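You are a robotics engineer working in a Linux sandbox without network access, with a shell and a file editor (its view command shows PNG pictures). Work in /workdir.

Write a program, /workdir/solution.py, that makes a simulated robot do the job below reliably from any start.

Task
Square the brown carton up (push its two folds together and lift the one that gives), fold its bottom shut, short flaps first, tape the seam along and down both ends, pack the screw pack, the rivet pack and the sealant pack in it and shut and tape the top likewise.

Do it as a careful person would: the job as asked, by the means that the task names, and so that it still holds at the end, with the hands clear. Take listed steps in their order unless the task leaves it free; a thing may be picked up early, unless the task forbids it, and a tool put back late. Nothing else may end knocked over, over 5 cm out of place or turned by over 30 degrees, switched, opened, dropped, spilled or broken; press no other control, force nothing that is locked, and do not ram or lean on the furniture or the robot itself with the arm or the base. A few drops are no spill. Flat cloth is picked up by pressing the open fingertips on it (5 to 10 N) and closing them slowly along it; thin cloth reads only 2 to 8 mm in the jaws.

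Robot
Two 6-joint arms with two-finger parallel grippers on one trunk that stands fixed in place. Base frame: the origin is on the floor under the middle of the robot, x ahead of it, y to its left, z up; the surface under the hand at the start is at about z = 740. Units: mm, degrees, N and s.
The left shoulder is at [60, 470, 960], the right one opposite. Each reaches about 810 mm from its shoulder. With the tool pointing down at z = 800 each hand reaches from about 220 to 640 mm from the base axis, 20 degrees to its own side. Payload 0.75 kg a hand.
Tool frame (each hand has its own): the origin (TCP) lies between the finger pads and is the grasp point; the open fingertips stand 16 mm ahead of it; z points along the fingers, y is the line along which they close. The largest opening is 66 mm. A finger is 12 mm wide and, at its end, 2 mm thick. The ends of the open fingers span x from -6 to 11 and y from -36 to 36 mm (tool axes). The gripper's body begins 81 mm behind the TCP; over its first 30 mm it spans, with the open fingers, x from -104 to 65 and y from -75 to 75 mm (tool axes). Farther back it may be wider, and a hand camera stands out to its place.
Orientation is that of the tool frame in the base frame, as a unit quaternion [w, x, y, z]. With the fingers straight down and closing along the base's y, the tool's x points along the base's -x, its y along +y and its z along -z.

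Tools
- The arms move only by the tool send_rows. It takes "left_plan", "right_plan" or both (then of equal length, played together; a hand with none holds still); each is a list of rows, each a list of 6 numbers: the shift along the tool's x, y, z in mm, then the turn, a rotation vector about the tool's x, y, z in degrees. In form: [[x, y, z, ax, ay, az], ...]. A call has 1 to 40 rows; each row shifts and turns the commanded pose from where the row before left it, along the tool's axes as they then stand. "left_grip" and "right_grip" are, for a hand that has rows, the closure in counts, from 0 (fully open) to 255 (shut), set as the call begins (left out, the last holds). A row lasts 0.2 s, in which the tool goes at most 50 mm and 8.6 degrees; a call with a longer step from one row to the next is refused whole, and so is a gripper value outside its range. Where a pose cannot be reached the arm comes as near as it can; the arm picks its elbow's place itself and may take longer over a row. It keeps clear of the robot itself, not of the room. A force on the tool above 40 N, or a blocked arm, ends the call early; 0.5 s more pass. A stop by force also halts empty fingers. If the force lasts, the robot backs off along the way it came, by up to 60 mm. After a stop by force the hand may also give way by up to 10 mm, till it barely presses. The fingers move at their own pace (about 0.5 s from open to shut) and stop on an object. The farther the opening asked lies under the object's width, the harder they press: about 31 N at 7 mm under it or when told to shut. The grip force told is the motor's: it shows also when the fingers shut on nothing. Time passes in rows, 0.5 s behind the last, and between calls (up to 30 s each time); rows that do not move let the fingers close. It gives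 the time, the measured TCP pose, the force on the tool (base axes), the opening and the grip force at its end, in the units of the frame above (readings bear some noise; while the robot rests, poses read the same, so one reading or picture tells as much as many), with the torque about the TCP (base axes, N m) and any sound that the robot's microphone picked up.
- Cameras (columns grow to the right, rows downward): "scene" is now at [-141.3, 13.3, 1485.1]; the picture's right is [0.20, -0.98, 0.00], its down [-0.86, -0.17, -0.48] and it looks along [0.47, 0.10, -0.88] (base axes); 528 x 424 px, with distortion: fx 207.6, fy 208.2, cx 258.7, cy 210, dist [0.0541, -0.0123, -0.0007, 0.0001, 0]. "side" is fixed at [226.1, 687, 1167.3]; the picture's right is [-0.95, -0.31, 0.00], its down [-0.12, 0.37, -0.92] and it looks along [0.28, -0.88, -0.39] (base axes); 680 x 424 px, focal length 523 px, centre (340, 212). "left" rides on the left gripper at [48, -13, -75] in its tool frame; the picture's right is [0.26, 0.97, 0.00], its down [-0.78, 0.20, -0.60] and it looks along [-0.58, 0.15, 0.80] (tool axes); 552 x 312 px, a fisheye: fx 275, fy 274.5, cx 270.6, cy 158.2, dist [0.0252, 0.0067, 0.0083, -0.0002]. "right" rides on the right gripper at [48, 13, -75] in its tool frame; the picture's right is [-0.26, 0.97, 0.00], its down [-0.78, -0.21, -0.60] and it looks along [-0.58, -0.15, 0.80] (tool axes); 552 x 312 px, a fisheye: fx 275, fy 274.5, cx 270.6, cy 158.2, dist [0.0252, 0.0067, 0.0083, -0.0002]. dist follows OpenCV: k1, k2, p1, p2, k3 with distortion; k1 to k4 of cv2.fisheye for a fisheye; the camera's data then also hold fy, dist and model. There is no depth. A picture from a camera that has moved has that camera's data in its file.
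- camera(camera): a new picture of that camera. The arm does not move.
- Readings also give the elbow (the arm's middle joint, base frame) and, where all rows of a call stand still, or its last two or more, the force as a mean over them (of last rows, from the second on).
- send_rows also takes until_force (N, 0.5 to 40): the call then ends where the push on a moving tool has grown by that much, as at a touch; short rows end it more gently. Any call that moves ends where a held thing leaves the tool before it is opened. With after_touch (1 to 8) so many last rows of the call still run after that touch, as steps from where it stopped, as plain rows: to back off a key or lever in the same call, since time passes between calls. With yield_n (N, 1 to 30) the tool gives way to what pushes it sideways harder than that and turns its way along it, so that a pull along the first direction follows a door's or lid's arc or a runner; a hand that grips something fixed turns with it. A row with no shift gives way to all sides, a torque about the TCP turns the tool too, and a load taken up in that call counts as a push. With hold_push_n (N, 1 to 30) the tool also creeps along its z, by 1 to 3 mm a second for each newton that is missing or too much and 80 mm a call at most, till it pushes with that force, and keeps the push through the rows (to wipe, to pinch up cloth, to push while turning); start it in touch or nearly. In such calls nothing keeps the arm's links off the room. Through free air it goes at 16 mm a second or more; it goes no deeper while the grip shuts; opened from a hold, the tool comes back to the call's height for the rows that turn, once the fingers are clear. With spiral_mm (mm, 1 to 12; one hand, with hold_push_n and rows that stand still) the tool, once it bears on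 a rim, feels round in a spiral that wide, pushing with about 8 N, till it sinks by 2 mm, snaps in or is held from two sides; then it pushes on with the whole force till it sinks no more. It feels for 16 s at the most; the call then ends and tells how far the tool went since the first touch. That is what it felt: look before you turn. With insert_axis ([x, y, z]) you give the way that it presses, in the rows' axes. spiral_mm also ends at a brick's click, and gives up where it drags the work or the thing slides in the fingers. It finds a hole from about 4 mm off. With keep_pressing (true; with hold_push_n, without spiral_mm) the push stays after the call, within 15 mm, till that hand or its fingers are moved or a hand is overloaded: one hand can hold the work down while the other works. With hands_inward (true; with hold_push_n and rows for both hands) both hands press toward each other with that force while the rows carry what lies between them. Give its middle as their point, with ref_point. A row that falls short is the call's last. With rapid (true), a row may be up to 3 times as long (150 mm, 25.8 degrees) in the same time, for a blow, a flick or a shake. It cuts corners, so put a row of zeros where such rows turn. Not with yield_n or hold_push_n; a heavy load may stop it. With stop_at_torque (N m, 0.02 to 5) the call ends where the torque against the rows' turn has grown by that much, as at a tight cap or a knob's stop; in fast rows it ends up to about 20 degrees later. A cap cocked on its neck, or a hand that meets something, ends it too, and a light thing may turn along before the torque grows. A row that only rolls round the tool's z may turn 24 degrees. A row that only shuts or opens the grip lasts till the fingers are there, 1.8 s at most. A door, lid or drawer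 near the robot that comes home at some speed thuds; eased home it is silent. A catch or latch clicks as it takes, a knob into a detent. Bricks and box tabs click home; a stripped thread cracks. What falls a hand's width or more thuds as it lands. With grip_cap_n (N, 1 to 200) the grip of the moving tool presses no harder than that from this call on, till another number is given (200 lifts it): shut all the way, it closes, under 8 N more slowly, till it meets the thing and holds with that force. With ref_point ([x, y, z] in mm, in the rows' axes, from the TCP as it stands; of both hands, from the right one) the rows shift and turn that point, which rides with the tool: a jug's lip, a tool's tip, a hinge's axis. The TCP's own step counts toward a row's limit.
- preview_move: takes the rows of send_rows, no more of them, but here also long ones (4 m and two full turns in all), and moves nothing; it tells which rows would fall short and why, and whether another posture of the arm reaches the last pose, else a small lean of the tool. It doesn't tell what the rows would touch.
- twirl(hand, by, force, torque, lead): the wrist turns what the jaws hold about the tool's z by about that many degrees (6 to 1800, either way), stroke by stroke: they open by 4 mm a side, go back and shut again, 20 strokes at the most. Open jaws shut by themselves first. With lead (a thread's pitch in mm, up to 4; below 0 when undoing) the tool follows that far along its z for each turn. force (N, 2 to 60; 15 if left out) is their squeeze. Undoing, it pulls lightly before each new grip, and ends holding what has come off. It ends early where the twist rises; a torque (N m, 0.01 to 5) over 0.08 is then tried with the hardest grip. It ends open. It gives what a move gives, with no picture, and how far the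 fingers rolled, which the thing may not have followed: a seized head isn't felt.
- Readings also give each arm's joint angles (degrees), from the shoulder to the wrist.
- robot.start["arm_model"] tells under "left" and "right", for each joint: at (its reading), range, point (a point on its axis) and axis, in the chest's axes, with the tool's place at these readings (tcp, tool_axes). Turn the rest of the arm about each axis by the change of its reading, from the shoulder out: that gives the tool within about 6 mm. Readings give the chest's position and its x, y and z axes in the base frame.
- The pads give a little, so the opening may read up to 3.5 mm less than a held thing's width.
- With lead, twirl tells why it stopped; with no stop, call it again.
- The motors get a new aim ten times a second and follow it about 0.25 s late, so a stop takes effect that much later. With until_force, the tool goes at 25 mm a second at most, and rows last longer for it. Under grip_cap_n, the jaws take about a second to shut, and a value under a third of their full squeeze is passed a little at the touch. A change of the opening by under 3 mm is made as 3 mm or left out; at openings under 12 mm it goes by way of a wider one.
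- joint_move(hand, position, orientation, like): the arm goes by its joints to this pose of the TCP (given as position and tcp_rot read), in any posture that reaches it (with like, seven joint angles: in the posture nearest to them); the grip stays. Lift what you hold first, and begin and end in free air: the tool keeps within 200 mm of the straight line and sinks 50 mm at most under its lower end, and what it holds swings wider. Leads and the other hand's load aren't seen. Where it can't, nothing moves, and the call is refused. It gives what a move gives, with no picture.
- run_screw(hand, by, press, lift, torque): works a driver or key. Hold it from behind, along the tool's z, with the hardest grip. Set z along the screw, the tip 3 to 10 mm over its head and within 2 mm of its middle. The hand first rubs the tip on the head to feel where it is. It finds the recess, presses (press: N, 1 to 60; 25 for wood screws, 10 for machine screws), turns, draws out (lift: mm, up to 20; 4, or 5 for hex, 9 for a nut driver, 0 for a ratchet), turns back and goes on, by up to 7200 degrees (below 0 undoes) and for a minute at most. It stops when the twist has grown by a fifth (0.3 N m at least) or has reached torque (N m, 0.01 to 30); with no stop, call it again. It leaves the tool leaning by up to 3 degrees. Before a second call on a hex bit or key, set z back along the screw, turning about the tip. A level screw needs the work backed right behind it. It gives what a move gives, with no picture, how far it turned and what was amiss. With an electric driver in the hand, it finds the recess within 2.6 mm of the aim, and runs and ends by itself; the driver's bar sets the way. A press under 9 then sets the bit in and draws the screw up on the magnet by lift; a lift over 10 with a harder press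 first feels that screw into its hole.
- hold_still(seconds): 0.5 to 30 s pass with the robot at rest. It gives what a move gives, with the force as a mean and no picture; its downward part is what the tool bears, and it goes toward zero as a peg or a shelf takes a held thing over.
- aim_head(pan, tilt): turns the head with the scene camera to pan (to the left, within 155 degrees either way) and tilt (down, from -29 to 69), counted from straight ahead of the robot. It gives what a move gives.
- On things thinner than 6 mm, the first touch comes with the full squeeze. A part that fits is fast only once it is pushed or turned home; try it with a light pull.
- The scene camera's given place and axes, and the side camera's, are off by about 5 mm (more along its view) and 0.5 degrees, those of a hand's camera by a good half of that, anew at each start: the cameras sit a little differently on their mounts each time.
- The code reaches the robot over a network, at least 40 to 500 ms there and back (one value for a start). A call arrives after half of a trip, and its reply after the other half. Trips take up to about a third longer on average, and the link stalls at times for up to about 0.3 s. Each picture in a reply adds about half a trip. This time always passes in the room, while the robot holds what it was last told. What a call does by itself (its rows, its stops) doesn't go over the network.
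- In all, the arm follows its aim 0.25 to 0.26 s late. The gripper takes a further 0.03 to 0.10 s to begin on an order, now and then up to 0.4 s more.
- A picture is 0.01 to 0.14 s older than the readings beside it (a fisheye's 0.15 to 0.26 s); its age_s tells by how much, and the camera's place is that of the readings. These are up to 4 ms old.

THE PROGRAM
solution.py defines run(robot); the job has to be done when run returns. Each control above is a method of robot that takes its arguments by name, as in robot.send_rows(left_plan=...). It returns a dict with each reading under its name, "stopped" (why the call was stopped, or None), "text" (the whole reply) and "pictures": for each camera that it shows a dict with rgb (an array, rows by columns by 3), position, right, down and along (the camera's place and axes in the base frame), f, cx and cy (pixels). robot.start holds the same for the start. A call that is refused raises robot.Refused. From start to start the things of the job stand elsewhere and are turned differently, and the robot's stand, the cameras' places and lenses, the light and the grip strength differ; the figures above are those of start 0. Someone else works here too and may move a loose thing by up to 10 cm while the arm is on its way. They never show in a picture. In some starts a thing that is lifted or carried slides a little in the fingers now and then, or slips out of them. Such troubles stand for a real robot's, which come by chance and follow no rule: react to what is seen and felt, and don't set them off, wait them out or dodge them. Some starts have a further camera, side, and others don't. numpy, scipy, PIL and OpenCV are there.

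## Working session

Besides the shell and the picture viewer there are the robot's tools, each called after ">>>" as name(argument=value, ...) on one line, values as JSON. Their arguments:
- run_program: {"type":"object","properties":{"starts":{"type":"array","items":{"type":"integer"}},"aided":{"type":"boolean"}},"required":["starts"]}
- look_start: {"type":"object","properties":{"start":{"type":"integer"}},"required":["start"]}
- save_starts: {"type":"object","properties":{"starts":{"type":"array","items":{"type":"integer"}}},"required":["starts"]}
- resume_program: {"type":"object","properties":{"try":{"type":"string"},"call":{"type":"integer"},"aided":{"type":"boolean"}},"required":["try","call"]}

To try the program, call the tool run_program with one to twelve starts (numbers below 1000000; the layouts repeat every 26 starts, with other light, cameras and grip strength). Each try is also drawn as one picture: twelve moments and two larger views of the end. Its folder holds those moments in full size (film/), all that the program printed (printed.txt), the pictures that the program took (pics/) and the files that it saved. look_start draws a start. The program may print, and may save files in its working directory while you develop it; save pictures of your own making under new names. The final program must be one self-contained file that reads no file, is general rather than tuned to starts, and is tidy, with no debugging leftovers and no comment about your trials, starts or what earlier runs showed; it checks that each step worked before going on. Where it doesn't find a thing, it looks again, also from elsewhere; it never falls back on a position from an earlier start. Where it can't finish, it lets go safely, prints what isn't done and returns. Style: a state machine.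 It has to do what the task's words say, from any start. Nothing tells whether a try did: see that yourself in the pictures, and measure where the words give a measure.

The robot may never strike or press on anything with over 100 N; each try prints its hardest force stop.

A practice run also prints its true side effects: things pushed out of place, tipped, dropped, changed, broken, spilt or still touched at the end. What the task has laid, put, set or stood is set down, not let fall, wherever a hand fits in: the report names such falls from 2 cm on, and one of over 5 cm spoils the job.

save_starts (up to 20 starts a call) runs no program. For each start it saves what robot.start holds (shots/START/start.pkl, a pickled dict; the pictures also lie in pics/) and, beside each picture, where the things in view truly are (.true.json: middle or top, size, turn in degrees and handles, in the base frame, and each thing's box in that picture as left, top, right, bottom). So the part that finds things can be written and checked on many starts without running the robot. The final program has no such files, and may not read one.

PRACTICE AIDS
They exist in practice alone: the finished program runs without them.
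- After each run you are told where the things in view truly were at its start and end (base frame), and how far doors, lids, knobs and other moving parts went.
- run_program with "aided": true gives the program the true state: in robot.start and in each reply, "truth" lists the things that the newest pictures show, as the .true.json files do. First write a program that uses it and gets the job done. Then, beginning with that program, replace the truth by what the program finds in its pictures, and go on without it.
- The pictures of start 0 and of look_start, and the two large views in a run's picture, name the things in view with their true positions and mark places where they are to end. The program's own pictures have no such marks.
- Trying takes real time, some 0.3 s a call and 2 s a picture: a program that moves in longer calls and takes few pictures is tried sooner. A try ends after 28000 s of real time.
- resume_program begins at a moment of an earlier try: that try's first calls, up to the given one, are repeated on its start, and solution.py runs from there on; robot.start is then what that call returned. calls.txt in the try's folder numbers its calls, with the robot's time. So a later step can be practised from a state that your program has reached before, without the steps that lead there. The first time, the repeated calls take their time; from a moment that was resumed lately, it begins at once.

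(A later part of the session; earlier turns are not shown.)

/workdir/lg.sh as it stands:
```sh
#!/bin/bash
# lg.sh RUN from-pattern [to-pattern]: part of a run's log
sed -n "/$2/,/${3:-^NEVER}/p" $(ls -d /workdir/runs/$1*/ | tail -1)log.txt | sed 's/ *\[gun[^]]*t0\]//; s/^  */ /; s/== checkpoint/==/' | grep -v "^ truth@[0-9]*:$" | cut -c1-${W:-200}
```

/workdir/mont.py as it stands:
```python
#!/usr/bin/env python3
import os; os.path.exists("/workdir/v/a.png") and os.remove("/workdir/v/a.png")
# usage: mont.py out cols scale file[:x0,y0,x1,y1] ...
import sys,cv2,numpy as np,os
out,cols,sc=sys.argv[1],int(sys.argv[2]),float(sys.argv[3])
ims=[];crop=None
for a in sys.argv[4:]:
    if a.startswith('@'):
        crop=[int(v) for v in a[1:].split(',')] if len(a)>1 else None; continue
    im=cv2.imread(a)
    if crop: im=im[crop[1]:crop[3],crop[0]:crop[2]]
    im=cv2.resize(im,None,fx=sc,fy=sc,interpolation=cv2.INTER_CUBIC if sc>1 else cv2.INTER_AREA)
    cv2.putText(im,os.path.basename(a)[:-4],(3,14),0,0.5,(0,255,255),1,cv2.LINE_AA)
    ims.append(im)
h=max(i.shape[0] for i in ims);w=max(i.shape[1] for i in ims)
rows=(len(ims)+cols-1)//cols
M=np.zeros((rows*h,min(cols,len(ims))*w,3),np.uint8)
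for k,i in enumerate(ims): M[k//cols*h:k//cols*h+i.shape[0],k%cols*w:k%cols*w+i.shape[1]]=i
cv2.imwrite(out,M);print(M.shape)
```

>>> run_program(starts=[48,221,26,27,223,220,29,30,34,35,37,40], aided=true)

```text
start 48: the program ran to its end; ended at 1242 s after 605 calls; force stops 0; side effects: none; picture: runs/096_start48/film.png
truly, at the start (base frame, mm): brown carton middle [337.0, -125.0, 742.0], turned -68.0 degrees; screw pack middle [326.0, 148.0, 760.0], turned -61.0 degrees; brown carton inside top [295.0, -142.0, 828.0], turned -68.0 degrees; rivet pack middle [425.0, 275.0, 758.0], turned -95.0 degrees; sealant pack middle [475.0, 166.0, 757.0], turned -85.0 degrees; brown carton left wall middle [324.0, -93.0, 749.0], turned to 2.0 degrees (shut 90.0, open 0.0); brown carton left bottom flap middle [240.0, -126.0, 749.0], turned to 0.0 degrees (shut 90.0, open 0.0); brown carton front bottom flap middle [249.0, -160.0, 742.0], turned to 0.0 degrees (shut 90.0, open 0.0); brown carton left top flap middle [407.0, -60.0, 749.0], turned to 0.0 degrees (shut 90.0, open 0.0); brown carton front top flap middle [424.0, -91.0, 742.0], turned to 0.0 degrees (shut 90.0, open 0.0); brown carton back wall middle [399.0, -283.0, 752.0], turned to 178.0 degrees (shut 90.0, open 0.0); brown carton back bottom flap middle [312.0, -318.0, 752.0], turned to 0.0 degrees (shut 90.0, open 0.0); brown carton back top flap middle [486.0, -249.0, 752.0], turned to 0.0 degrees (shut 90.0, open 0.0); red tape gun middle [411.0, -460.0, 769.0], turned -9.0 degrees
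truly, at the end (base frame, mm): brown carton middle [487.0, -136.0, 792.0], turned -76.0 degrees; red tape gun middle [409.0, -467.0, 769.0], turned -12.0 degrees; brown carton right top flap middle [421.0, -237.0, 839.0], turned to 90.0 degrees (shut 90.0, open 0.0); brown carton right wall middle [432.0, -278.0, 792.0], turned to 88.0 degrees (shut 90.0, open 0.0)
truly, parts that move: brown carton left wall turns from 90 (shut) to 0 (open) degrees: 2 at the start, 2 to 90.9 on the way, 88 at the end; brown carton left bottom flap turns from 90 (shut) to 0 (open) degrees: 0 at the start, 0 to 96 on the way, 89.7 at the end; brown carton front bottom flap turns from 90 (shut) to 0 (open) degrees: 0 at the start, -0.8 to 90.3 on the way, 90 at the end; brown carton left top flap turns from 90 (shut) to 0 (open) degrees: 0 at the start, -0.2 to 110.4 on the way, 90 at the end; brown carton front top flap turns from 90 (shut) to 0 (open) degrees: 0 at the start, -1.3 to 90.3 on the way, 90.3 at the end; brown carton back wall turns from 90 (shut) to 0 (open) degrees: 178 at the start, 89.1 to 178 on the way, 92 at the end; brown carton back bottom flap turns from 90 (shut) to 0 (open) degrees: 0 at the start, -8.4 to 90.3 on the way, 90 at the end; brown carton back top flap turns from 90 (shut) to 0 (open) degrees: 0 at the start, -1.3 to 90.3 on the way, 90.2 at the end
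Not done: tape is not seen down both ends of the bottom seam
Not done: shutting and taping its top

start 221: the program ran to its end; ended at 276 s after 152 calls; force stops 3, the hardest at 46 N; side effects: parcel screws is still touched; parcel rivets is still touched; parcel sealant is still touched; picture: runs/096_start221/film.png
truly, at the start (base frame, mm): brown carton middle [387.0, -268.0, 742.0], turned -107.0 degrees; screw pack middle [306.0, -41.0, 760.0], turned -10.0 degrees; brown carton inside top [345.0, -254.0, 828.0], turned -107.0 degrees; rivet pack middle [342.0, 84.0, 758.0], turned -78.0 degrees; sealant pack middle [436.0, -50.0, 757.0], turned -83.0 degrees; brown carton back wall middle [337.0, -430.0, 752.0], turned to 178.0 degrees (shut 90.0, open 0.0); brown carton back top flap middle [426.0, -458.0, 752.0], turned to 0.0 degrees (shut 90.0, open 0.0); brown carton back bottom flap middle [247.0, -402.0, 752.0], turned to 0.0 degrees (shut 90.0, open 0.0); brown carton left bottom flap middle [312.0, -207.0, 749.0], turned to 0.0 degrees (shut 90.0, open 0.0); brown carton left wall middle [398.0, -234.0, 749.0], turned to 2.0 degrees (shut 90.0, open 0.0); brown carton front top flap middle [477.0, -296.0, 742.0], turned to 0.0 degrees (shut 90.0, open 0.0); brown carton front bottom flap middle [298.0, -240.0, 742.0], turned to 0.0 degrees (shut 90.0, open 0.0); red tape gun middle [434.0, -649.0, 769.0], turned -3.0 degrees; brown carton left top flap middle [484.0, -261.0, 749.0], turned to 0.0 degrees (shut 90.0, open 0.0); carton leaflet middle [713.0, -215.0, 873.0], turned -89.0 degrees
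truly, at the end (base frame, mm): brown carton middle [399.0, -270.0, 742.0], turned -107.0 degrees; screw pack middle [68.0, -88.0, 853.0], turned -90.0 degrees; brown carton inside top [356.0, -257.0, 828.0], turned -107.0 degrees; rivet pack middle [75.0, -3.0, 851.0], turned -90.0 degrees; sealant pack middle [66.0, 91.0, 850.0], turned -90.0 degrees; brown carton back wall middle [349.0, -432.0, 752.0], turned to 178.0 degrees (shut 90.0, open 0.0); brown carton back top flap middle [438.0, -460.0, 752.0], turned to 0.0 degrees (shut 90.0, open 0.0); brown carton back bottom flap middle [259.0, -404.0, 752.0], turned to 0.0 degrees (shut 90.0, open 0.0)
truly, parts that move: brown carton back wall turns from 90 (shut) to 0 (open) degrees: 178 at the start, 178 to 178 on the way, 178 at the end; brown carton back top flap turns from 90 (shut) to 0 (open) degrees: 0 at the start, 0 to 0 on the way, 0 at the end; brown carton back bottom flap turns from 90 (shut) to 0 (open) degrees: 0 at the start, 0 to 0 on the way, 0 at the end; brown carton left bottom flap turns from 90 (shut) to 0 (open) degrees: 0 at the start, 0 to 0 on the way, 0 at the end; brown carton left wall turns from 90 (shut) to 0 (open) degrees: 2 at the start, 2 to 2 on the way, 2 at the end; brown carton front top flap turns from 90 (shut) to 0 (open) degrees: 0 at the start, 0 to 0.1 on the way, 0.1 at the end; brown carton front bottom flap turns from 90 (shut) to 0 (open) degrees: 0 at the start, 0 to 0 on the way, 0 at the end; brown carton left top flap turns from 90 (shut) to 0 (open) degrees: 0 at the start, 0 to 0 on the way, 0 at the end
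Not done: squaring the carton up, shutting and taping its bottom, packing the screw pack, packing the rivet pack, packing the sealant pack, shutting and taping its top

start 26: the program ran to its end; ended at 311 s after 162 calls; force stops 0; side effects: parcel screws is still touched; parcel rivets is still touched; parcel sealant is still touched; picture: runs/096_start26/film.png
truly, at the start (base frame, mm): brown carton middle [480.0, -120.0, 742.0], turned -119.0 degrees; screw pack middle [335.0, 146.0, 760.0], turned -3.0 degrees; brown carton inside top [441.0, -99.0, 828.0], turned -119.0 degrees; rivet pack middle [428.0, 231.0, 758.0], turned -87.0 degrees; sealant pack middle [552.0, 128.0, 757.0], turned -63.0 degrees; brown carton back bottom flap middle [316.0, -225.0, 752.0], turned to 0.0 degrees (shut 90.0, open 0.0); brown carton front bottom flap middle [398.0, -76.0, 742.0], turned to 0.0 degrees (shut 90.0, open 0.0); brown carton left bottom flap middle [418.0, -47.0, 749.0], turned to 0.0 degrees (shut 90.0, open 0.0); brown carton right bottom flap middle [303.0, -257.0, 745.0], turned to -0.0 degrees (shut 90.0, open 0.0); brown carton back wall middle [399.0, -270.0, 752.0], turned to 178.0 degrees (shut 90.0, open 0.0); brown carton left wall middle [497.0, -90.0, 749.0], turned to 2.0 degrees (shut 90.0, open 0.0); brown carton back top flap middle [481.0, -315.0, 752.0], turned to 0.0 degrees (shut 90.0, open 0.0); brown carton front top flap middle [562.0, -165.0, 742.0], turned to 0.0 degrees (shut 90.0, open 0.0); brown carton left top flap middle [576.0, -133.0, 749.0], turned to 0.0 degrees (shut 90.0, open 0.0)
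truly, at the end (base frame, mm): brown carton middle [430.0, -113.0, 742.0], turned -82.0 degrees; screw pack middle [85.0, -90.0, 853.0], turned -90.0 degrees; brown carton inside top [386.0, -119.0, 828.0], turned -82.0 degrees; rivet pack middle [87.0, -1.0, 851.0], turned -90.0 degrees; sealant pack middle [84.0, 89.0, 850.0], turned -90.0 degrees; red tape gun middle [475.0, -533.0, 769.0], turned -4.0 degrees
truly, parts that move: brown carton back bottom flap turns from 90 (shut) to 0 (open) degrees: 0 at the start, 0 to 0 on the way, 0 at the end; brown carton front bottom flap turns from 90 (shut) to 0 (open) degrees: 0 at the start, 0 to 0 on the way, 0 at the end; brown carton left bottom flap turns from 90 (shut) to 0 (open) degrees: 0 at the start, 0 to 0 on the way, 0 at the end; brown carton right bottom flap turns from 90 (shut) to 0 (open) degrees: -0 at the start, -0 to -0 on the way, 0 at the end; brown carton back wall turns from 90 (shut) to 0 (open) degrees: 178 at the start, 178 to 178 on the way, 178 at the end; brown carton left wall turns from 90 (shut) to 0 (open) degrees: 2 at the start, 2 to 2 on the way, 2 at the end; brown carton back top flap turns from 90 (shut) to 0 (open) degrees: 0 at the start, -1.3 to 0 on the way, -1 at the end; brown carton front top flap turns from 90 (shut) to 0 (open) degrees: 0 at the start, 0 to 0.8 on the way, 0.6 at the end
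Not done: squaring the carton up, shutting and taping its bottom, packing the screw pack, packing the rivet pack, packing the sealant pack, shutting and taping its top

start 27: the program ran to its end; ended at 1019 s after 492 calls; force stops 0; side effects: none; picture: runs/096_start27/film.png
truly, at the start (base frame, mm): brown carton middle [392.0, -99.0, 742.0], turned -58.0 degrees; screw pack middle [377.0, 96.0, 760.0], turned -120.0 degrees; brown carton inside top [354.0, -122.0, 828.0], turned -58.0 degrees; rivet pack middle [428.0, 209.0, 758.0], turned -78.0 degrees; sealant pack middle [591.0, 114.0, 757.0], turned -32.0 degrees; brown carton back bottom flap middle [402.0, -292.0, 752.0], turned to 0.0 degrees (shut 90.0, open 0.0); brown carton back wall middle [482.0, -243.0, 752.0], turned to 178.0 degrees (shut 90.0, open 0.0); brown carton right bottom flap middle [424.0, -320.0, 745.0], turned to -0.0 degrees (shut 90.0, open 0.0); brown carton right wall middle [500.0, -273.0, 745.0], turned to 2.0 degrees (shut 90.0, open 0.0); brown carton front bottom flap middle [312.0, -148.0, 742.0], turned to 0.0 degrees (shut 90.0, open 0.0); brown carton back top flap middle [561.0, -194.0, 752.0], turned to 0.0 degrees (shut 90.0, open 0.0); brown carton left bottom flap middle [297.0, -116.0, 749.0], turned to 0.0 degrees (shut 90.0, open 0.0); brown carton left wall middle [374.0, -69.0, 749.0], turned to 2.0 degrees (shut 90.0, open 0.0); brown carton right top flap middle [577.0, -225.0, 745.0], turned to -0.0 degrees (shut 90.0, open 0.0); brown carton left top flap middle [450.0, -21.0, 749.0], turned to 0.0 degrees (shut 90.0, open 0.0); brown carton front top flap middle [472.0, -49.0, 742.0], turned to 0.0 degrees (shut 90.0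, open 0.0)
truly, at the end (base frame, mm): brown carton middle [530.0, -119.0, 792.0], turned -76.0 degrees; screw pack middle [474.0, -79.0, 767.0], turned -162.0 degrees; rivet pack middle [495.0, -192.0, 765.0], turned -164.0 degrees; brown carton right top flap middle [465.0, -220.0, 840.0], turned to 88.9 degrees (shut 90.0, open 0.0); brown carton back top flap middle [396.0, -159.0, 869.0], turned to 52.9 degrees (shut 90.0, open 0.0)
truly, parts that move: brown carton back bottom flap turns from 90 (shut) to 0 (open) degrees: 0 at the start, -8.7 to 90.3 on the way, 90 at the end; brown carton back wall turns from 90 (shut) to 0 (open) degrees: 178 at the start, 90.1 to 178 on the way, 92 at the end; brown carton right bottom flap turns from 90 (shut) to 0 (open) degrees: -0 at the start, -0.6 to 106.9 on the way, 89.7 at the end; brown carton right wall turns from 90 (shut) to 0 (open) degrees: 2 at the start, 2 to 89.9 on the way, 88 at the end; brown carton front bottom flap turns from 90 (shut) to 0 (open) degrees: 0 at the start, -0.1 to 90.3 on the way, 90 at the end; brown carton back top flap turns from 90 (shut) to 0 (open) degrees: 0 at the start, -1.6 to 90.3 on the way, 52.9 at the end; brown carton left bottom flap turns from 90 (shut) to 0 (open) degrees: 0 at the start, 0 to 97.3 on the way, 89.7 at the end; brown carton left wall turns from 90 (shut) to 0 (open) degrees: 2 at the start, 2 to 89.9 on the way, 88 at the end
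Not done: shutting and taping its top

start 223: the program ran to its end; ended at 1035 s after 472 calls; force stops 0; side effects: none; picture: runs/096_start223/film.png
truly, at the start (base frame, mm): brown carton middle [453.0, -125.0, 742.0], turned -67.0 degrees; screw pack middle [315.0, 122.0, 760.0], turned -13.0 degrees; brown carton inside top [412.0, -142.0, 828.0], turned -67.0 degrees; rivet pack middle [477.0, 241.0, 758.0], turned -86.0 degrees; sealant pack middle [491.0, 161.0, 757.0], turned -95.0 degrees; brown carton left bottom flap middle [356.0, -127.0, 749.0], turned to 0.0 degrees (shut 90.0, open 0.0); brown carton front bottom flap middle [366.0, -161.0, 742.0], turned to 0.0 degrees (shut 90.0, open 0.0); brown carton left wall middle [439.0, -92.0, 749.0], turned to 2.0 degrees (shut 90.0, open 0.0); brown carton back bottom flap middle [431.0, -318.0, 752.0], turned to 0.0 degrees (shut 90.0, open 0.0); brown carton left top flap middle [522.0, -58.0, 749.0], turned to 0.0 degrees (shut 90.0, open 0.0); brown carton back wall middle [518.0, -282.0, 752.0], turned to 178.0 degrees (shut 90.0, open 0.0); brown carton front top flap middle [539.0, -89.0, 742.0], turned to 0.0 degrees (shut 90.0, open 0.0); brown carton back top flap middle [605.0, -246.0, 752.0], turned to 0.0 degrees (shut 90.0, open 0.0)
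truly, at the end (base frame, mm): brown carton middle [487.0, -133.0, 792.0], turned -76.0 degrees; brown carton right top flap middle [421.0, -233.0, 839.0], turned to 90.0 degrees (shut 90.0, open 0.0); brown carton right wall middle [433.0, -275.0, 792.0], turned to 88.1 degrees (shut 90.0, open 0.0); red tape gun middle [498.0, -536.0, 769.0], turned -16.0 degrees; brown carton back top flap middle [362.0, -169.0, 843.0], turned to 90.2 degrees (shut 90.0, open 0.0)
truly, parts that move: brown carton left bottom flap turns from 90 (shut) to 0 (open) degrees: 0 at the start, 0 to 94.5 on the way, 89.7 at the end; brown carton front bottom flap turns from 90 (shut) to 0 (open) degrees: 0 at the start, -0.8 to 90.3 on the way, 90 at the end; brown carton left wall turns from 90 (shut) to 0 (open) degrees: 2 at the start, 2 to 89.5 on the way, 88.1 at the end; brown carton back bottom flap turns from 90 (shut) to 0 (open) degrees: 0 at the start, -8.3 to 90.3 on the way, 90 at the end; brown carton left top flap turns from 90 (shut) to 0 (open) degrees: 0 at the start, -0.3 to 102 on the way, 90 at the end; brown carton back wall turns from 90 (shut) to 0 (open) degrees: 178 at the start, 90.6 to 178 on the way, 91.9 at the end; brown carton front top flap turns from 90 (shut) to 0 (open) degrees: 0 at the start, -0.1 to 90.3 on the way, 90.3 at the end; brown carton back top flap turns from 90 (shut) to 0 (open) degrees: 0 at the start, -1.4 to 90.3 on the way, 90.2 at the end

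start 220: the program ran to its end; ended at 731 s after 337 calls; force stops 0; side effects: parcel screws is still touched; parcel rivets is still touched; parcel sealant is still touched; picture: runs/096_start220/film.png
truly, at the start (base frame, mm): brown carton middle [381.0, -161.0, 742.0], turned -107.0 degrees; screw pack middle [345.0, 113.0, 760.0], turned -9.0 degrees; brown carton inside top [339.0, -147.0, 828.0], turned -107.0 degrees; rivet pack middle [338.0, 214.0, 758.0], turned -89.0 degrees; sealant pack middle [489.0, 155.0, 757.0], turned -37.0 degrees; brown carton left bottom flap middle [306.0, -101.0, 749.0], turned to 0.0 degrees (shut 90.0, open 0.0); brown carton front bottom flap middle [292.0, -133.0, 742.0], turned to 0.0 degrees (shut 90.0, open 0.0); brown carton left wall middle [392.0, -127.0, 749.0], turned to 2.0 degrees (shut 90.0, open 0.0); brown carton back bottom flap middle [242.0, -295.0, 752.0], turned to 0.0 degrees (shut 90.0, open 0.0); brown carton back wall middle [332.0, -323.0, 752.0], turned to 178.0 degrees (shut 90.0, open 0.0); brown carton left top flap middle [478.0, -153.0, 749.0], turned to 0.0 degrees (shut 90.0, open 0.0); brown carton front top flap middle [471.0, -188.0, 742.0], turned to 0.0 degrees (shut 90.0, open 0.0); brown carton back top flap middle [421.0, -350.0, 752.0], turned to 0.0 degrees (shut 90.0, open 0.0)
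truly, at the end (base frame, mm): brown carton middle [361.0, -168.0, 876.0], turned -72.0 degrees; screw pack middle [74.0, 3.0, 853.0], turned -91.0 degrees; brown carton inside top [444.0, -141.0, 921.0], turned -72.0 degrees; rivet pack middle [75.0, -85.0, 851.0], turned -90.0 degrees; sealant pack middle [76.0, 92.0, 850.0], turned -91.0 degrees; brown carton right bottom flap middle [468.0, -216.0, 923.0], turned to 90.0 degrees (shut 90.0, open 0.0); brown carton right wall middle [482.0, -257.0, 876.0], turned to 89.9 degrees (shut 90.0, open 0.0); brown carton front bottom flap middle [402.0, -155.0, 927.0], turned to 90.3 degrees (shut 90.0, open 0.0); red tape gun middle [426.0, -548.0, 769.0], turned 2.0 degrees; brown carton back bottom flap middle [485.0, -127.0, 927.0], turned to 90.3 degrees (shut 90.0, open 0.0)
truly, parts that move: brown carton left bottom flap turns from 90 (shut) to 0 (open) degrees: 0 at the start, 0 to 97.2 on the way, 90 at the end; brown carton front bottom flap turns from 90 (shut) to 0 (open) degrees: 0 at the start, -0.5 to 90.3 on the way, 90.3 at the end; brown carton left wall turns from 90 (shut) to 0 (open) degrees: 2 at the start, 2 to 90.6 on the way, 89.9 at the end; brown carton back bottom flap turns from 90 (shut) to 0 (open) degrees: 0 at the start, -8.6 to 90.3 on the way, 90.3 at the end; brown carton back wall turns from 90 (shut) to 0 (open) degrees: 178 at the start, 89.4 to 178 on the way, 90.1 at the end; brown carton left top flap turns from 90 (shut) to 0 (open) degrees: 0 at the start, -0.3 to 0 on the way, -0.2 at the end; brown carton front top flap turns from 90 (shut) to 0 (open) degrees: 0 at the start, -1.3 to 16.9 on the way, 1.9 at the end; brown carton back top flap turns from 90 (shut) to 0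 (open) degrees: 0 at the start, -7.2 to 2.7 on the way, 2.4 at the end
Not done: shutting and taping its bottom, packing the screw pack, packing the rivet pack, packing the sealant pack, shutting and taping its top

start 29: the program ran to its end; ended at 311 s after 162 calls; force stops 0; side effects: parcel screws is still touched; parcel rivets is still touched; parcel sealant is still touched; picture: runs/096_start29/film.png
truly, at the start (base frame, mm): screw pack middle [387.0, 134.0, 760.0], turned -93.0 degrees; brown carton inside top [451.0, -110.0, 828.0], turned -120.0 degrees; rivet pack middle [421.0, 228.0, 758.0], turned -92.0 degrees; sealant pack middle [520.0, 119.0, 757.0], turned 143.0 degrees; brown carton left bottom flap middle [429.0, -57.0, 749.0], turned to 0.0 degrees (shut 90.0, open 0.0); brown carton front bottom flap middle [408.0, -86.0, 742.0], turned to 0.0 degrees (shut 90.0, open 0.0); brown carton back bottom flap middle [323.0, -233.0, 752.0], turned to 0.0 degrees (shut 90.0, open 0.0); brown carton left wall middle [507.0, -102.0, 749.0], turned to 2.0 degrees (shut 90.0, open 0.0); brown carton back wall middle [405.0, -280.0, 752.0], turned to 178.0 degrees (shut 90.0, open 0.0); brown carton left top flap middle [585.0, -147.0, 749.0], turned to 0.0 degrees (shut 90.0, open 0.0); brown carton front top flap middle [571.0, -179.0, 742.0], turned to 0.0 degrees (shut 90.0, open 0.0); brown carton back top flap middle [486.0, -326.0, 752.0], turned to 0.0 degrees (shut 90.0, open 0.0)
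truly, at the end (base frame, mm): brown carton middle [458.0, -118.0, 742.0], turned -98.0 degrees; screw pack middle [77.0, -90.0, 853.0], turned -91.0 degrees; brown carton inside top [413.0, -112.0, 828.0], turned -98.0 degrees; rivet pack middle [76.0, -1.0, 851.0], turned -90.0 degrees; sealant pack middle [76.0, 89.0, 850.0], turned 89.0 degrees; red tape gun middle [456.0, -523.0, 769.0], turned 8.0 degrees
truly, parts that move: brown carton left bottom flap turns from 90 (shut) to 0 (open) degrees: 0 at the start, 0 to 0 on the way, 0 at the end; brown carton front bottom flap turns from 90 (shut) to 0 (open) degrees: 0 at the start, 0 to 0 on the way, 0 at the end; brown carton back bottom flap turns from 90 (shut) to 0 (open) degrees: 0 at the start, 0 to 0 on the way, 0 at the end; brown carton left wall turns from 90 (shut) to 0 (open) degrees: 2 at the start, 2 to 2 on the way, 2 at the end; brown carton back wall turns from 90 (shut) to 0 (open) degrees: 178 at the start, 178 to 178 on the way, 178 at the end; brown carton left top flap turns from 90 (shut) to 0 (open) degrees: 0 at the start, 0 to 0 on the way, 0 at the end; brown carton front top flap turns from 90 (shut) to 0 (open) degrees: 0 at the start, 0 to 0 on the way, 0 at the end; brown carton back top flap turns from 90 (shut) to 0 (open) degrees: 0 at the start, 0 to 0 on the way, 0 at the end
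Not done: squaring the carton up, shutting and taping its bottom, packing the screw pack, packing the rivet pack, packing the sealant pack, shutting and taping its top

start 30: the program ran to its end; ended at 980 s after 483 calls; force stops 0; side effects: none; picture: runs/096_start30/film.png
truly, at the start (base frame, mm): brown carton middle [463.0, -76.0, 742.0], turned -105.0 degrees; screw pack middle [347.0, 114.0, 760.0], turned 108.0 degrees; brown carton inside top [420.0, -64.0, 828.0], turned -105.0 degrees; rivet pack middle [449.0, 223.0, 758.0], turned -109.0 degrees; sealant pack middle [495.0, 122.0, 757.0], turned -85.0 degrees; brown carton front bottom flap middle [372.0, -51.0, 742.0], turned to 0.0 degrees (shut 90.0, open 0.0); brown carton back bottom flap middle [328.0, -215.0, 752.0], turned to 0.0 degrees (shut 90.0, open 0.0); brown carton left bottom flap middle [385.0, -18.0, 749.0], turned to 0.0 degrees (shut 90.0, open 0.0); brown carton right bottom flap middle [323.0, -250.0, 745.0], turned to -0.0 degrees (shut 90.0, open 0.0); brown carton back wall middle [419.0, -240.0, 752.0], turned to 178.0 degrees (shut 90.0, open 0.0); brown carton left wall middle [472.0, -42.0, 749.0], turned to 2.0 degrees (shut 90.0, open 0.0); brown carton front top flap middle [553.0, -100.0, 742.0], turned to 0.0 degrees (shut 90.0, open 0.0); brown carton left top flap middle [559.0, -65.0, 749.0], turned to 0.0 degrees (shut 90.0, open 0.0); brown carton back top flap middle [509.0, -264.0, 752.0], turned to 0.0 degrees (shut 90.0, open 0.0)
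truly, at the end (base frame, mm): brown carton middle [496.0, -137.0, 792.0], turned -77.0 degrees; brown carton right top flap middle [429.0, -237.0, 839.0], turned to 90.0 degrees (shut 90.0, open 0.0); red tape gun middle [477.0, -522.0, 769.0], turned 0.0 degrees; brown carton right wall middle [440.0, -278.0, 792.0], turned to 88.2 degrees (shut 90.0, open 0.0)
truly, parts that move: brown carton front bottom flap turns from 90 (shut) to 0 (open) degrees: 0 at the start, -0.9 to 90.3 on the way, 90 at the end; brown carton back bottom flap turns from 90 (shut) to 0 (open) degrees: 0 at the start, -8.9 to 90.3 on the way, 90 at the end; brown carton left bottom flap turns from 90 (shut) to 0 (open) degrees: 0 at the start, 0 to 100.9 on the way, 89.7 at the end; brown carton right bottom flap turns from 90 (shut) to 0 (open) degrees: -0 at the start, -0 to 109.2 on the way, 89.7 at the end; brown carton back wall turns from 90 (shut) to 0 (open) degrees: 178 at the start, 89.6 to 178 on the way, 91.8 at the end; brown carton left wall turns from 90 (shut) to 0 (open) degrees: 2 at the start, 2 to 90.4 on the way, 88.2 at the end; brown carton front top flap turns from 90 (shut) to 0 (open) degrees: 0 at the start, -1.5 to 90.3 on the way, 90.3 at the end; brown carton left top flap turns from 90 (shut) to 0 (open) degrees: 0 at the start, -0.5 to 105.8 on the way, 90 at the end

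start 34: the program ran to its end; ended at 1124 s after 500 calls; force stops 2, the hardest at 40 N; side effects: none; picture: runs/096_start34/film.png
truly, at the start (base frame, mm): brown carton middle [357.0, -176.0, 742.0], turned -82.0 degrees; screw pack middle [309.0, 74.0, 760.0], turned 51.0 degrees; brown carton inside top [313.0, -182.0, 828.0], turned -82.0 degrees; rivet pack middle [396.0, 177.0, 758.0], turned -101.0 degrees; sealant pack middle [517.0, 76.0, 757.0], turned 70.0 degrees; brown carton back top flap middle [474.0, -331.0, 752.0], turned to 0.0 degrees (shut 90.0, open 0.0); brown carton back wall middle [381.0, -344.0, 752.0], turned to 178.0 degrees (shut 90.0, open 0.0); brown carton back bottom flap middle [288.0, -358.0, 752.0], turned to 0.0 degrees (shut 90.0, open 0.0); brown carton front top flap middle [450.0, -163.0, 742.0], turned to 0.0 degrees (shut 90.0, open 0.0); brown carton left top flap middle [441.0, -128.0, 749.0], turned to 0.0 degrees (shut 90.0, open 0.0); brown carton left wall middle [352.0, -141.0, 749.0], turned to 2.0 degrees (shut 90.0, open 0.0); brown carton front bottom flap middle [264.0, -189.0, 742.0], turned to 0.0 degrees (shut 90.0, open 0.0); red tape gun middle [409.0, -575.0, 769.0], turned -1.0 degrees; brown carton left bottom flap middle [263.0, -154.0, 749.0], turned to 0.0 degrees (shut 90.0, open 0.0); orange crew t-shirt middle [733.0, -553.0, 784.0], its own corners (two of the hem, then the upper outer ends) [[827.0, -545.0, 743.0], [723.0, -572.0, 742.0], [814.0, -424.0, 752.0], [802.0, -612.0, 741.0]], the middle of its top edge [623.0, -521.0, 744.0], 12% lying open; carton leaflet middle [752.0, 0.0, 873.0], turned -93.0 degrees
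truly, at the end (base frame, mm): brown carton middle [483.0, -141.0, 792.0], turned -75.0 degrees; brown carton right top flap middle [420.0, -241.0, 839.0], turned to 90.0 degrees (shut 90.0, open 0.0); red tape gun middle [410.0, -579.0, 769.0], turned 0.0 degrees; brown carton right wall middle [431.0, -282.0, 792.0], turned to 89.1 degrees (shut 90.0, open 0.0); brown carton back top flap middle [358.0, -177.0, 843.0], turned to 90.2 degrees (shut 90.0, open 0.0)
truly, parts that move: brown carton back top flap turns from 90 (shut) to 0 (open) degrees: 0 at the start, -1.1 to 90.3 on the way, 90.2 at the end; brown carton back wall turns from 90 (shut) to 0 (open) degrees: 178 at the start, 88.8 to 178 on the way, 90.9 at the end; brown carton back bottom flap turns from 90 (shut) to 0 (open) degrees: 0 at the start, -8 to 90.3 on the way, 90 at the end; brown carton front top flap turns from 90 (shut) to 0 (open) degrees: 0 at the start, -3.7 to 90.3 on the way, 90.3 at the end; brown carton left top flap turns from 90 (shut) to 0 (open) degrees: 0 at the start, -0.4 to 107.5 on the way, 90 at the end; brown carton left wall turns from 90 (shut) to 0 (open) degrees: 2 at the start, 2 to 91.2 on the way, 89.1 at the end; brown carton front bottom flap turns from 90 (shut) to 0 (open) degrees: 0 at the start, -0.4 to 90.3 on the way, 90 at the end; brown carton left bottom flap turns from 90 (shut) to 0 (open) degrees: 0 at the start, 0 to 97 on the way, 89.7 at the end

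start 35: the program ran to its end; ended at 416 s after 220 calls; force stops 0; side effects: parcel screws is still touched; parcel rivets is still touched; parcel sealant is still touched; picture: runs/096_start35/film.png
truly, at the start (base frame, mm): brown carton middle [413.0, -271.0, 742.0], turned -85.0 degrees; screw pack middle [304.0, -30.0, 760.0], turned 162.0 degrees; brown carton inside top [369.0, -275.0, 828.0], turned -85.0 degrees; rivet pack middle [426.0, 76.0, 758.0], turned -80.0 degrees; sealant pack middle [516.0, -46.0, 757.0], turned -14.0 degrees; brown carton back wall middle [427.0, -441.0, 752.0], turned to 178.0 degrees (shut 90.0, open 0.0); brown carton back bottom flap middle [334.0, -448.0, 752.0], turned to 0.0 degrees (shut 90.0, open 0.0); brown carton front bottom flap middle [320.0, -279.0, 742.0], turned to 0.0 degrees (shut 90.0, open 0.0); brown carton left wall middle [410.0, -236.0, 749.0], turned to 2.0 degrees (shut 90.0, open 0.0); brown carton left bottom flap middle [321.0, -244.0, 749.0], turned to 0.0 degrees (shut 90.0, open 0.0); brown carton right wall middle [430.0, -476.0, 745.0], turned to 2.0 degrees (shut 90.0, open 0.0); brown carton right bottom flap middle [340.0, -483.0, 745.0], turned to -0.0 degrees (shut 90.0, open 0.0); brown carton back top flap middle [521.0, -433.0, 752.0], turned to 0.0 degrees (shut 90.0, open 0.0); brown carton front top flap middle [507.0, -264.0, 742.0], turned to 0.0 degrees (shut 90.0, open 0.0); brown carton left top flap middle [500.0, -229.0, 749.0], turned to 0.0 degrees (shut 90.0, open 0.0); brown carton right top flap middle [520.0, -468.0, 745.0], turned to -0.0 degrees (shut 90.0, open 0.0)
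truly, at the end (base frame, mm): screw pack middle [73.0, -93.0, 853.0], turned 90.0 degrees; rivet pack middle [81.0, -4.0, 851.0], turned -90.0 degrees; sealant pack middle [75.0, 92.0, 850.0], turned -90.0 degrees; red tape gun middle [409.0, -651.0, 769.0], turned -1.0 degrees
truly, parts that move: brown carton back wall turns from 90 (shut) to 0 (open) degrees: 178 at the start, 89.9 to 178 on the way, 92.9 at the end; brown carton back bottom flap turns from 90 (shut) to 0 (open) degrees: 0 at the start, -8.3 to 1.6 on the way, -0.1 at the end; brown carton front bottom flap turns from 90 (shut) to 0 (open) degrees: 0 at the start, -5 to 0.1 on the way, -5 at the end; brown carton left wall turns from 90 (shut) to 0 (open) degrees: 2 at the start, 2 to 90.1 on the way, 87.1 at the end; brown carton left bottom flap turns from 90 (shut) to 0 (open) degrees: 0 at the start, 0 to 79.9 on the way, 38.5 at the end; brown carton right wall turns from 90 (shut) to 0 (open) degrees: 2 at the start, 2 to 90.1 on the way, 87.1 at the end; brown carton right bottom flap turns from 90 (shut) to 0 (open) degrees: -0 at the start, -1.1 to 103.1 on the way, 51.9 at the end; brown carton back top flap turns from 90 (shut) to 0 (open) degrees: 0 at the start, -0.8 to 0.9 on the way, 0.7 at the end
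Not done: shutting and taping its bottom, packing the screw pack, packing the rivet pack, packing the sealant pack, shutting and taping its top

start 37: the program ran to its end; ended at 1022 s after 451 calls; force stops 0; side effects: none; picture: runs/096_start37/film.png
truly, at the start (base frame, mm): brown carton middle [416.0, -131.0, 742.0], turned -64.0 degrees; screw pack middle [409.0, 117.0, 760.0], turned 150.0 degrees; brown carton inside top [376.0, -150.0, 828.0], turned -64.0 degrees; rivet pack middle [459.0, 238.0, 758.0], turned -93.0 degrees; sealant pack middle [581.0, 156.0, 757.0], turned -44.0 degrees; brown carton left bottom flap middle [320.0, -138.0, 749.0], turned to 0.0 degrees (shut 90.0, open 0.0); brown carton left wall middle [401.0, -99.0, 749.0], turned to 2.0 degrees (shut 90.0, open 0.0); brown carton left top flap middle [482.0, -60.0, 749.0], turned to 0.0 degrees (shut 90.0, open 0.0); brown carton front bottom flap middle [332.0, -172.0, 742.0], turned to 0.0 degrees (shut 90.0, open 0.0); brown carton front top flap middle [501.0, -90.0, 742.0], turned to 0.0 degrees (shut 90.0, open 0.0); brown carton back bottom flap middle [406.0, -324.0, 752.0], turned to 0.0 degrees (shut 90.0, open 0.0); brown carton back wall middle [491.0, -283.0, 752.0], turned to 178.0 degrees (shut 90.0, open 0.0); brown carton right bottom flap middle [425.0, -354.0, 745.0], turned to -0.0 degrees (shut 90.0, open 0.0)
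truly, at the end (base frame, mm): brown carton middle [483.0, -137.0, 792.0], turned -75.0 degrees; brown carton right top flap middle [420.0, -237.0, 839.0], turned to 90.0 degrees (shut 90.0, open 0.0); red tape gun middle [444.0, -539.0, 769.0], turned 4.0 degrees; brown carton right wall middle [431.0, -278.0, 792.0], turned to 89.2 degrees (shut 90.0, open 0.0); brown carton back top flap middle [358.0, -173.0, 843.0], turned to 90.2 degrees (shut 90.0, open 0.0)
truly, parts that move: brown carton left bottom flap turns from 90 (shut) to 0 (open) degrees: 0 at the start, 0 to 96.7 on the way, 89.7 at the end; brown carton left wall turns from 90 (shut) to 0 (open) degrees: 2 at the start, 2 to 90.4 on the way, 89.2 at the end; brown carton left top flap turns from 90 (shut) to 0 (open) degrees: 0 at the start, -0.2 to 109.2 on the way, 90 at the end; brown carton front bottom flap turns from 90 (shut) to 0 (open) degrees: 0 at the start, -0.6 to 90.3 on the way, 90 at the end; brown carton front top flap turns from 90 (shut) to 0 (open) degrees: 0 at the start, -0.5 to 90.3 on the way, 90.3 at the end; brown carton back bottom flap turns from 90 (shut) to 0 (open) degrees: 0 at the start, -7.9 to 90.3 on the way, 90 at the end; brown carton back wall turns from 90 (shut) to 0 (open) degrees: 178 at the start, 89.6 to 178 on the way, 90.8 at the end; brown carton right bottom flap turns from 90 (shut) to 0 (open) degrees: -0 at the start, -0 to 109 on the way, 89.7 at the end

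start 40: the program ran to its end; ended at 629 s after 280 calls; force stops 0; side effects: parcel on the floor; parcel screws is still touched; parcel rivets is still touched; parcel sealant is still touched; picture: runs/096_start40/film.png
truly, at the start (base frame, mm): brown carton middle [397.0, -245.0, 742.0], turned -20.0 degrees; screw pack middle [359.0, -44.0, 760.0], turned -115.0 degrees; brown carton inside top [382.0, -287.0, 828.0], turned -20.0 degrees; rivet pack middle [349.0, 72.0, 758.0], turned -84.0 degrees; sealant pack middle [522.0, -12.0, 757.0], turned 46.0 degrees; brown carton back bottom flap middle [525.0, -391.0, 752.0], turned to 0.0 degrees (shut 90.0, open 0.0); brown carton front bottom flap middle [365.0, -333.0, 742.0], turned to 0.0 degrees (shut 90.0, open 0.0); brown carton right bottom flap middle [559.0, -400.0, 745.0], turned to -0.0 degrees (shut 90.0, open 0.0); brown carton left bottom flap middle [334.0, -318.0, 749.0], turned to 0.0 degrees (shut 90.0, open 0.0); brown carton back wall middle [557.0, -303.0, 752.0], turned to 178.0 degrees (shut 90.0, open 0.0); brown carton left wall middle [364.0, -233.0, 749.0], turned to 2.0 degrees (shut 90.0, open 0.0); brown carton left top flap middle [395.0, -148.0, 749.0], turned to 0.0 degrees (shut 90.0, open 0.0); brown carton back top flap middle [589.0, -215.0, 752.0], turned to 0.0 degrees (shut 90.0, open 0.0); red tape gun middle [426.0, -662.0, 769.0], turned 4.0 degrees; brown carton front top flap middle [429.0, -157.0, 742.0], turned to 0.0 degrees (shut 90.0, open 0.0)
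truly, at the end (base frame, mm): screw pack middle [76.0, -2.0, 853.0], turned -90.0 degrees; rivet pack middle [76.0, -89.0, 851.0], turned -90.0 degrees; sealant pack middle [76.0, 89.0, 850.0], turned 90.0 degrees
truly, parts that move: brown carton back bottom flap turns from 90 (shut) to 0 (open) degrees: 0 at the start, -8.5 to 44.8 on the way, 21.3 at the end; brown carton front bottom flap turns from 90 (shut) to 0 (open) degrees: 0 at the start, -0.7 to 49.4 on the way, 21.3 at the end; brown carton right bottom flap turns from 90 (shut) to 0 (open) degrees: -0 at the start, -0.3 to 109.5 on the way, 83.5 at the end; brown carton left bottom flap turns from 90 (shut) to 0 (open) degrees: 0 at the start, 0 to 132.7 on the way, 83.6 at the end; brown carton back wall turns from 90 (shut) to 0 (open) degrees: 178 at the start, 89.4 to 178 on the way, 90.2 at the end; brown carton left wall turns from 90 (shut) to 0 (open) degrees: 2 at the start, 2 to 90.6 on the way, 89.8 at the end; brown carton left top flap turns from 90 (shut) to 0 (open) degrees: 0 at the start, -0.3 to 0 on the way, -0.3 at the end; brown carton back top flap turns from 90 (shut) to 0 (open) degrees: 0 at the start, -7.5 to 5.5 on the way, 1.3 at the end
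Not done: shutting and taping its bottom, packing the screw pack, packing the rivet pack, packing the sealant pack, shutting and taping its top
```

```bash
cd /workdir; grep "^!!" runs/096*/log.txt | sed 's/runs.096_start//; s/.log.txt:!! dev.Trouble//' | cut -c1-100 | uniq -c | tr -s ' ' | tr '\n' ';'; echo; for s in 26 29; do grep "^\[" runs/096_start$s/log.txt | grep -v "{" | cut -c1-28 | tr -s ' ' | tr '\n' ';'; echo; done; grep -h "passed its" runs/096_start{221,34}/log.txt | tr -s ' ' | cut -c1-160; grep -A12 -m1 "^-- shift_flat" runs/096_start29/log.txt | tr -s ' ' | cut -c1-100
```

```text
 1 220: the carton is not as it should be; 1 220: the left hand cannot get to [496. -27. 972.]; 1 220: the right hand cannot get to [ 594. -284. 1024.]; 1 220/log.txt:!! gave up; 3 221: an arm was stopped on its way; 1 221/log.txt:!! gave up; 1 223/log.txt:!! DONE; 1 26/log.txt:!! gave up; 1 27: no tape has come off the roll; 1 27: an arm was stopped on its way; 1 27: the right hand cannot get to [ 644. -738. 996.]; 1 27/log.txt:!! gave up; 1 29/log.txt:!! gave up; 1 30/log.txt:!! DONE; 2 34: an arm was stopped on its way; 1 34/log.txt:!! DONE; 1 35: the carton is not as it should be; 2 35: the carton cannot be made out; 1 35/log.txt:!! gave up; 1 37/log.txt:!! DONE; 1 40: the carton is not as it should be; 1 40: the right hand cannot get to [ 590. -259. 1004.]; 1 40: the carton is not as it should be; 1 40/log.txt:!! gave up; 1 48: the screw pack is no longer where it was; 1 48/log.txt:!! gave up;
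[23.3 2.6 0. ] 38.64570927;[-51.5 2.6 0. ] 28.06696;[9.9 6.1 0. ] 23.84365316978;[-48.2 3.7 0. ] 21.36580;[-85.9 -1.8 0. ] 13.92445;[10. 5.7 0. ] 8.464189434;[-11.9 -0.3 0. ] 7.006751;[-29.9 -6. 0. ] 5.603008;[-45.4 -10.3 0. ] 3.912232;
[13.3 8.6 0. ] 39.74614753;[-75.1 16.6 0. ] 34.95933;[10.1 3.9 0. ] 36.64210465;[-65. 5.9 0. ] 29.61421;[9.9 7.6 0. ] 31.09575207069;[-57.4 6.9 0. ] 25.59433;[10.5 6. 0. ] 27.38806499;[-46.9 3.5 0. ] 21.73218;[-87.1 -1.9 0. ] 14.98607;
#114 t212 R[382 -338 772] e[0 0 0] a0 F[4 3 0] w0 stopped in row 13 (right hand): passed its limit at 43 N 
#129 t237 R[382 -327 772] e[0 0 0] a0 F[4 2 0] w0 stopped in row 12 (right hand): passed its limit at 46 N 
#144 t264 R[389 -334 772] e[0 0 0] a0 F[5 3 0] w0 stopped in row 12 (right hand): passed its limit at 44 N 
#116 t227 R[376 -244 771] e[0 0 0] a0 F[5 3 1] w0 stopped in row 13 (right hand): passed its limit at 40 N 
#140 t277 L[430 31 761] e[0 0 0] a0 F[3 -2 -1] w3 R[482 -394 781] e[0 0 0] a0 F[-2 0 0] w45 stopped in row 16 (left hand): passed its limit at 40 N 
-- shift_flat
 truth@108: [carton 489 -132 742 y-120 t0] [gun 456 -523 769 y8 t0]
 tap [452 -522 769 8] err [-1 1 0] fit 1.0
[13.3 8.6 0. ] 39.746147537645385
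#110 t193 R[369 -336 824] e[1 2 2] a0 F[1 -1 2] w0
#111 t198 R[470 -352 779] e[-2 0 -4] a1 F[-1 1 -2] w0
#112 t201 R[372 -469 1174] e[-2 1 -1] a0 F[-1 1 -2] w0
== checkpoint 113 after shift_flat
-- shift_flat
 truth@114: [carton 570 -136 742 y-115 t0] [gun 456 -523 769 y8 t0]
 tap [453 -524 769 7] err [0 -1 -1] fit 0.95
[-75.1 16.6 0. ] 34.9593335287274
#116 t206 R[534 -201 825] e[1 2 3] a0 F[-6 -3 1] w0
```

```bash
cd /workdir && cat > ctx.sh <<'E'
#!/bin/bash
# ctx.sh RUN_startN BEFORE AFTER [NTH]: the log round the nth trouble
f=$(ls -d /workdir/runs/$1/ | tail -1)log.txt; n=$(grep -n "^!!" $f | sed -n "${4:-1}p" | cut -d: -f1)
sed -n "$((n-$2)),$((n+$3))p" $f | sed 's/ *\[gun[^]]*t0\]//; s/== checkpoint/==/; s/ a[01] / /g' | tr -s ' ' | grep -v "^ truth@[0-9]*:$" | grep -v "^--" | cut -c1-${W:-150}
E
chmod +x ctx.sh; ./ctx.sh 096_start220 32 1
```

```text
 truth@203: [carton 319 -192 876 y-70 t90] lbf=46 lw=87 rbf=54 rw=87
 carton [404 -166] y-69 c87 moved [2 5 2] fit 0.97 err [1 5 1 0]
#204 t440 L[287 -103 996] e[4 -1 0] F[-1 0 -1] w30
#205 t441 L[263 -52 1038] e[-2 0 -3] F[2 -7 1] w30
== 206 after fold_right
 truth@207: [carton 318 -192 876 y-70 t90] lbf=46 lw=87 rbf=54 rw=87
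 carton [404 -166] y-69 c87 moved [0 0 0] fit 0.91 err [1 6 1 0]
#208 t445 L[275 -64 981] e[2 2 4] F[-2 6 0] w48 R[535 -266 968] e[-2 3 -4] F[9 1 0] w48
#209 t448 L[291 -115 939] e[0 0 3] F[1 -1 6] w48 R[515 -215 932] e[-2 5 1] F[2 1 5] w48
#212 t456 L[303 -112 944] e[4 1 3] F[-2 5 4] w16 R[510 -215 944] e[-3 6 7] F[2 3 8] w16 stopped in row 16 (left hand): the held thing left the tool st
#213 t458 L[312 -110 943] e[9 1 7] a2 F[-2 4 8] w4 R[505 -218 942] e[-4 5 8] a2 F[2 4 14] w5
 truth@214: Kbf=43 [carton 323 -193 877 y-72 t90] fbf=43 lbf=88 lw=90 rbf=89 rw=90
#215 t460 R[510 -220 948] e[-1 1 6] F[-9 0 -1] w3
#216 t462 R[512 -220 951] e[0 2 8] F[-5 0 0] w16
#217 t463 R[508 -292 989] e[3 2 3] F[4 1 -1] w16
#218 t466 R[523 -217 1005] e[0 1 0] F[10 3 2] w0
#219 t470 L[274 -120 941] e[-23 -7 0] a2 F[-2 -2 4] w5 R[471 -244 946] e[4 -4 2] F[9 3 10] w0
#220 t472 L[275 -120 948] e[-25 -8 2] a3 F[-8 6 -1] w4
#221 t473 L[286 -119 951] e[-14 -6 5] a2 F[-5 4 1] w16
#222 t475 L[305 -41 995] e[-1 -1 4] F[3 -6 -3] w16
#223 t478 L[318 -104 1016] e[1 2 8] F[-4 8 -2] w66
#224 t482 L[366 -88 965] e[-6 -3 17] a2 F[-2 6 31] w66
== 225 after fold_long
#226 t488 R[371 -472 1176] e[-3 -2 1] F[4 1 3] w0
#231 t494 R[419 -163 1009] e[1 6 8] F[-8 -5 -3] w66
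#234 t499 R[375 -471 1177] e[1 -1 2] F[4 1 4] w66
#235 t500 R[376 -471 1178] e[2 -1 3] F[-4 1 -4] w66
#236 t502 R[374 -469 1177] e[1 1 2] F[4 -1 3] w66
 302, in keep_shut 122, in see_carton
!! dev.Trouble: the carton is not as it should be
 truth@238: Kbf=21 [carton 317 -138 876 y-111 t90] fbf=26 lbf=84 lw=90 rbf=84 rw=90
```

```bash
cd /workdir && echo 35; ./ctx.sh 096_start35 30 1 | cut -c1-125; echo 40;  W=125 ./lg.sh 096_start40 "after overfold" "^!!" | grep -v "^#.* w\(16\|30\)$" | grep "truth\|carton\| L.* R" | sed 's/ a[01] / /g' | tr -s ' '
```

```text
35
 carton [400 -168] y-72 c84 moved [9 -3 0] fit 0.89 err [0 9 0 0]
== 155 after overfold
#156 t310 L[369 14 1061] e[0 -1 1] F[-1 1 -2] w52
#157 t312 L[387 -38 1010] e[2 1 1] F[-5 9 -1] w52
#158 t317 L[398 -104 962] e[18 3 33] a4 F[-7 14 18] w52 R[491 -171 959] e[-2 -1 0] F[-4 -1 3] w2
 truth@159: [carton 314 -207 876 y-72 t90] lbf=80 lw=89 rw=89
#160 t320 L[355 -25 1006] e[2 -3 -3] F[4 -6 0] w52
 truth@161: [carton 313 -206 876 y-72 t90] lbf=41 lw=88 rw=88
 carton [402 -177] y-72 c89 moved [1 -1 0] fit 0.9 err [-1 10 0 1]
== 162 after fold_left
#163 t324 L[290 -110 995] e[1 -2 -1] F[-3 7 0] w56
 truth@164: [carton 312 -202 876 y-72 t90] lbf=43 lw=87 rw=87
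#165 t326 L[290 -112 998] e[1 -4 2] F[-2 5 1] w2
#166 t327 R[492 -170 959] e[-1 -1 0] F[5 2 1] w30
#167 t329 R[502 -201 1041] e[-2 0 -7] F[-1 0 -4] w30
#168 t334 R[435 -369 1052] e[-3 0 -2] F[7 -1 1] w52
#169 t337 R[420 -317 1001] e[0 0 -4] F[6 -3 -1] w52
#170 t342 L[292 -113 997] e[4 -5 1] F[1 -2 8] w2 R[424 -245 928] e[-2 4 2] F[-1 1 9] w53
 truth@171: [carton 317 -202 876 y-71 t90] lbf=41 lw=88 rbf=103 rw=88
#172 t344 R[450 -332 1005] e[-3 1 0] F[-6 0 -1] w52
 truth@173: [carton 315 -202 876 y-72 t90] lbf=41 lw=88 rbf=52 rw=88
 carton [403 -174] y-71 c88 moved [-1 2 1] fit 0.92 err [-2 9 1 0]
#174 t346 L[288 -113 995] e[-1 -5 -1] F[-4 6 -1] w30
#175 t347 L[270 -62 1035] e[-2 -5 -5] F[3 -7 -1] w30
== 176 after fold_right
 truth@180: [carton 284 -147 911 y-75 t100] fbf=-3 lbf=40 lw=88 rbf=52 rw=88
 312, in fold_long 276, in centred 122, in see_carton
!! dev.Trouble: the carton is not as it should be
 truth@182: [carton 284 -147 912 y-75 t100] fbf=-3 lbf=39 lw=88 rbf=52 rw=88
40
#180 t414 L[392 -94 946] e[11 4 17] a3 F[-5 11 12] w52 R[493 -166 962] e[-1 3 3] F[2 3 7] w2
 truth@181: [carton 315 -196 876 y-71 t90] lbf=88 lw=89 rw=89
 truth@183: [carton 314 -195 876 y-71 t90] lbf=46 lw=89 rw=89
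 carton [402 -165] y-71 c89 moved [-1 -1 0] fit 0.91 err [0 9 0 0]
 truth@186: [carton 314 -194 876 y-71 t90] lbf=46 lw=89 rw=89
#192 t441 L[290 -97 999] e[3 -1 3] F[2 -2 7] w2 R[428 -233 928] e[2 4 2] F[0 2 8] w53
 truth@193: [carton 321 -195 876 y-70 t90] lbf=46 lw=88 rbf=103 rw=88
 truth@195: [carton 320 -195 876 y-70 t90] lbf=46 lw=87 rbf=53 rw=87
 carton [406 -167] y-70 c87 moved [4 3 1] fit 0.86 err [0 6 0 0]
 truth@199: [carton 319 -196 876 y-70 t90] lbf=46 lw=87 rbf=53 rw=87
 carton [405 -167] y-71 c87 moved [1 -1 0] fit 0.84 err [0 7 -1 0]
#200 t453 L[277 -62 978] e[1 3 1] F[-2 7 0] w47 R[538 -273 969] e[3 1 -3] F[8 1 0] w48
#201 t456 L[295 -114 939] e[1 -1 3] F[0 -2 6] w47 R[520 -223 931] e[3 1 -1] F[1 0 5] w48
#203 t462 L[317 -108 945] e[11 2 8] a3 F[0 -3 11] w4 R[509 -224 939] e[0 3 5] a2 F[0 3 17] w4
 truth@204: Kbf=42 [carton 326 -196 878 y-73 t90] fbf=42 lbf=88 lw=90 rbf=110 rw=90
#209 t475 L[279 -115 941] e[-20 -3 -1] a2 F[-1 -3 7] w5 R[472 -246 941] e[5 -3 -3] F[8 2 8] w0
 302, in keep_shut 122, in see_carton
!! dev.Trouble: the carton is not as it should be
```

```bash
cd /workdir && ls runs/096_start35/ | grep -E "p1[678].*png" | tr '\n' ' '; ./mont.py v/a.png 3 0.9 runs/096_start35/p159_s*.png runs/096_start35/p171_s*.png runs/096_start35/p182_s*.png
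```

```text
p161_scene.png p164_side.png p171_side.png p173_scene.png p177_scene.png p179_scene.png p181_scene.png p182_side.png p189_scene.png (382, 1836, 3)
```

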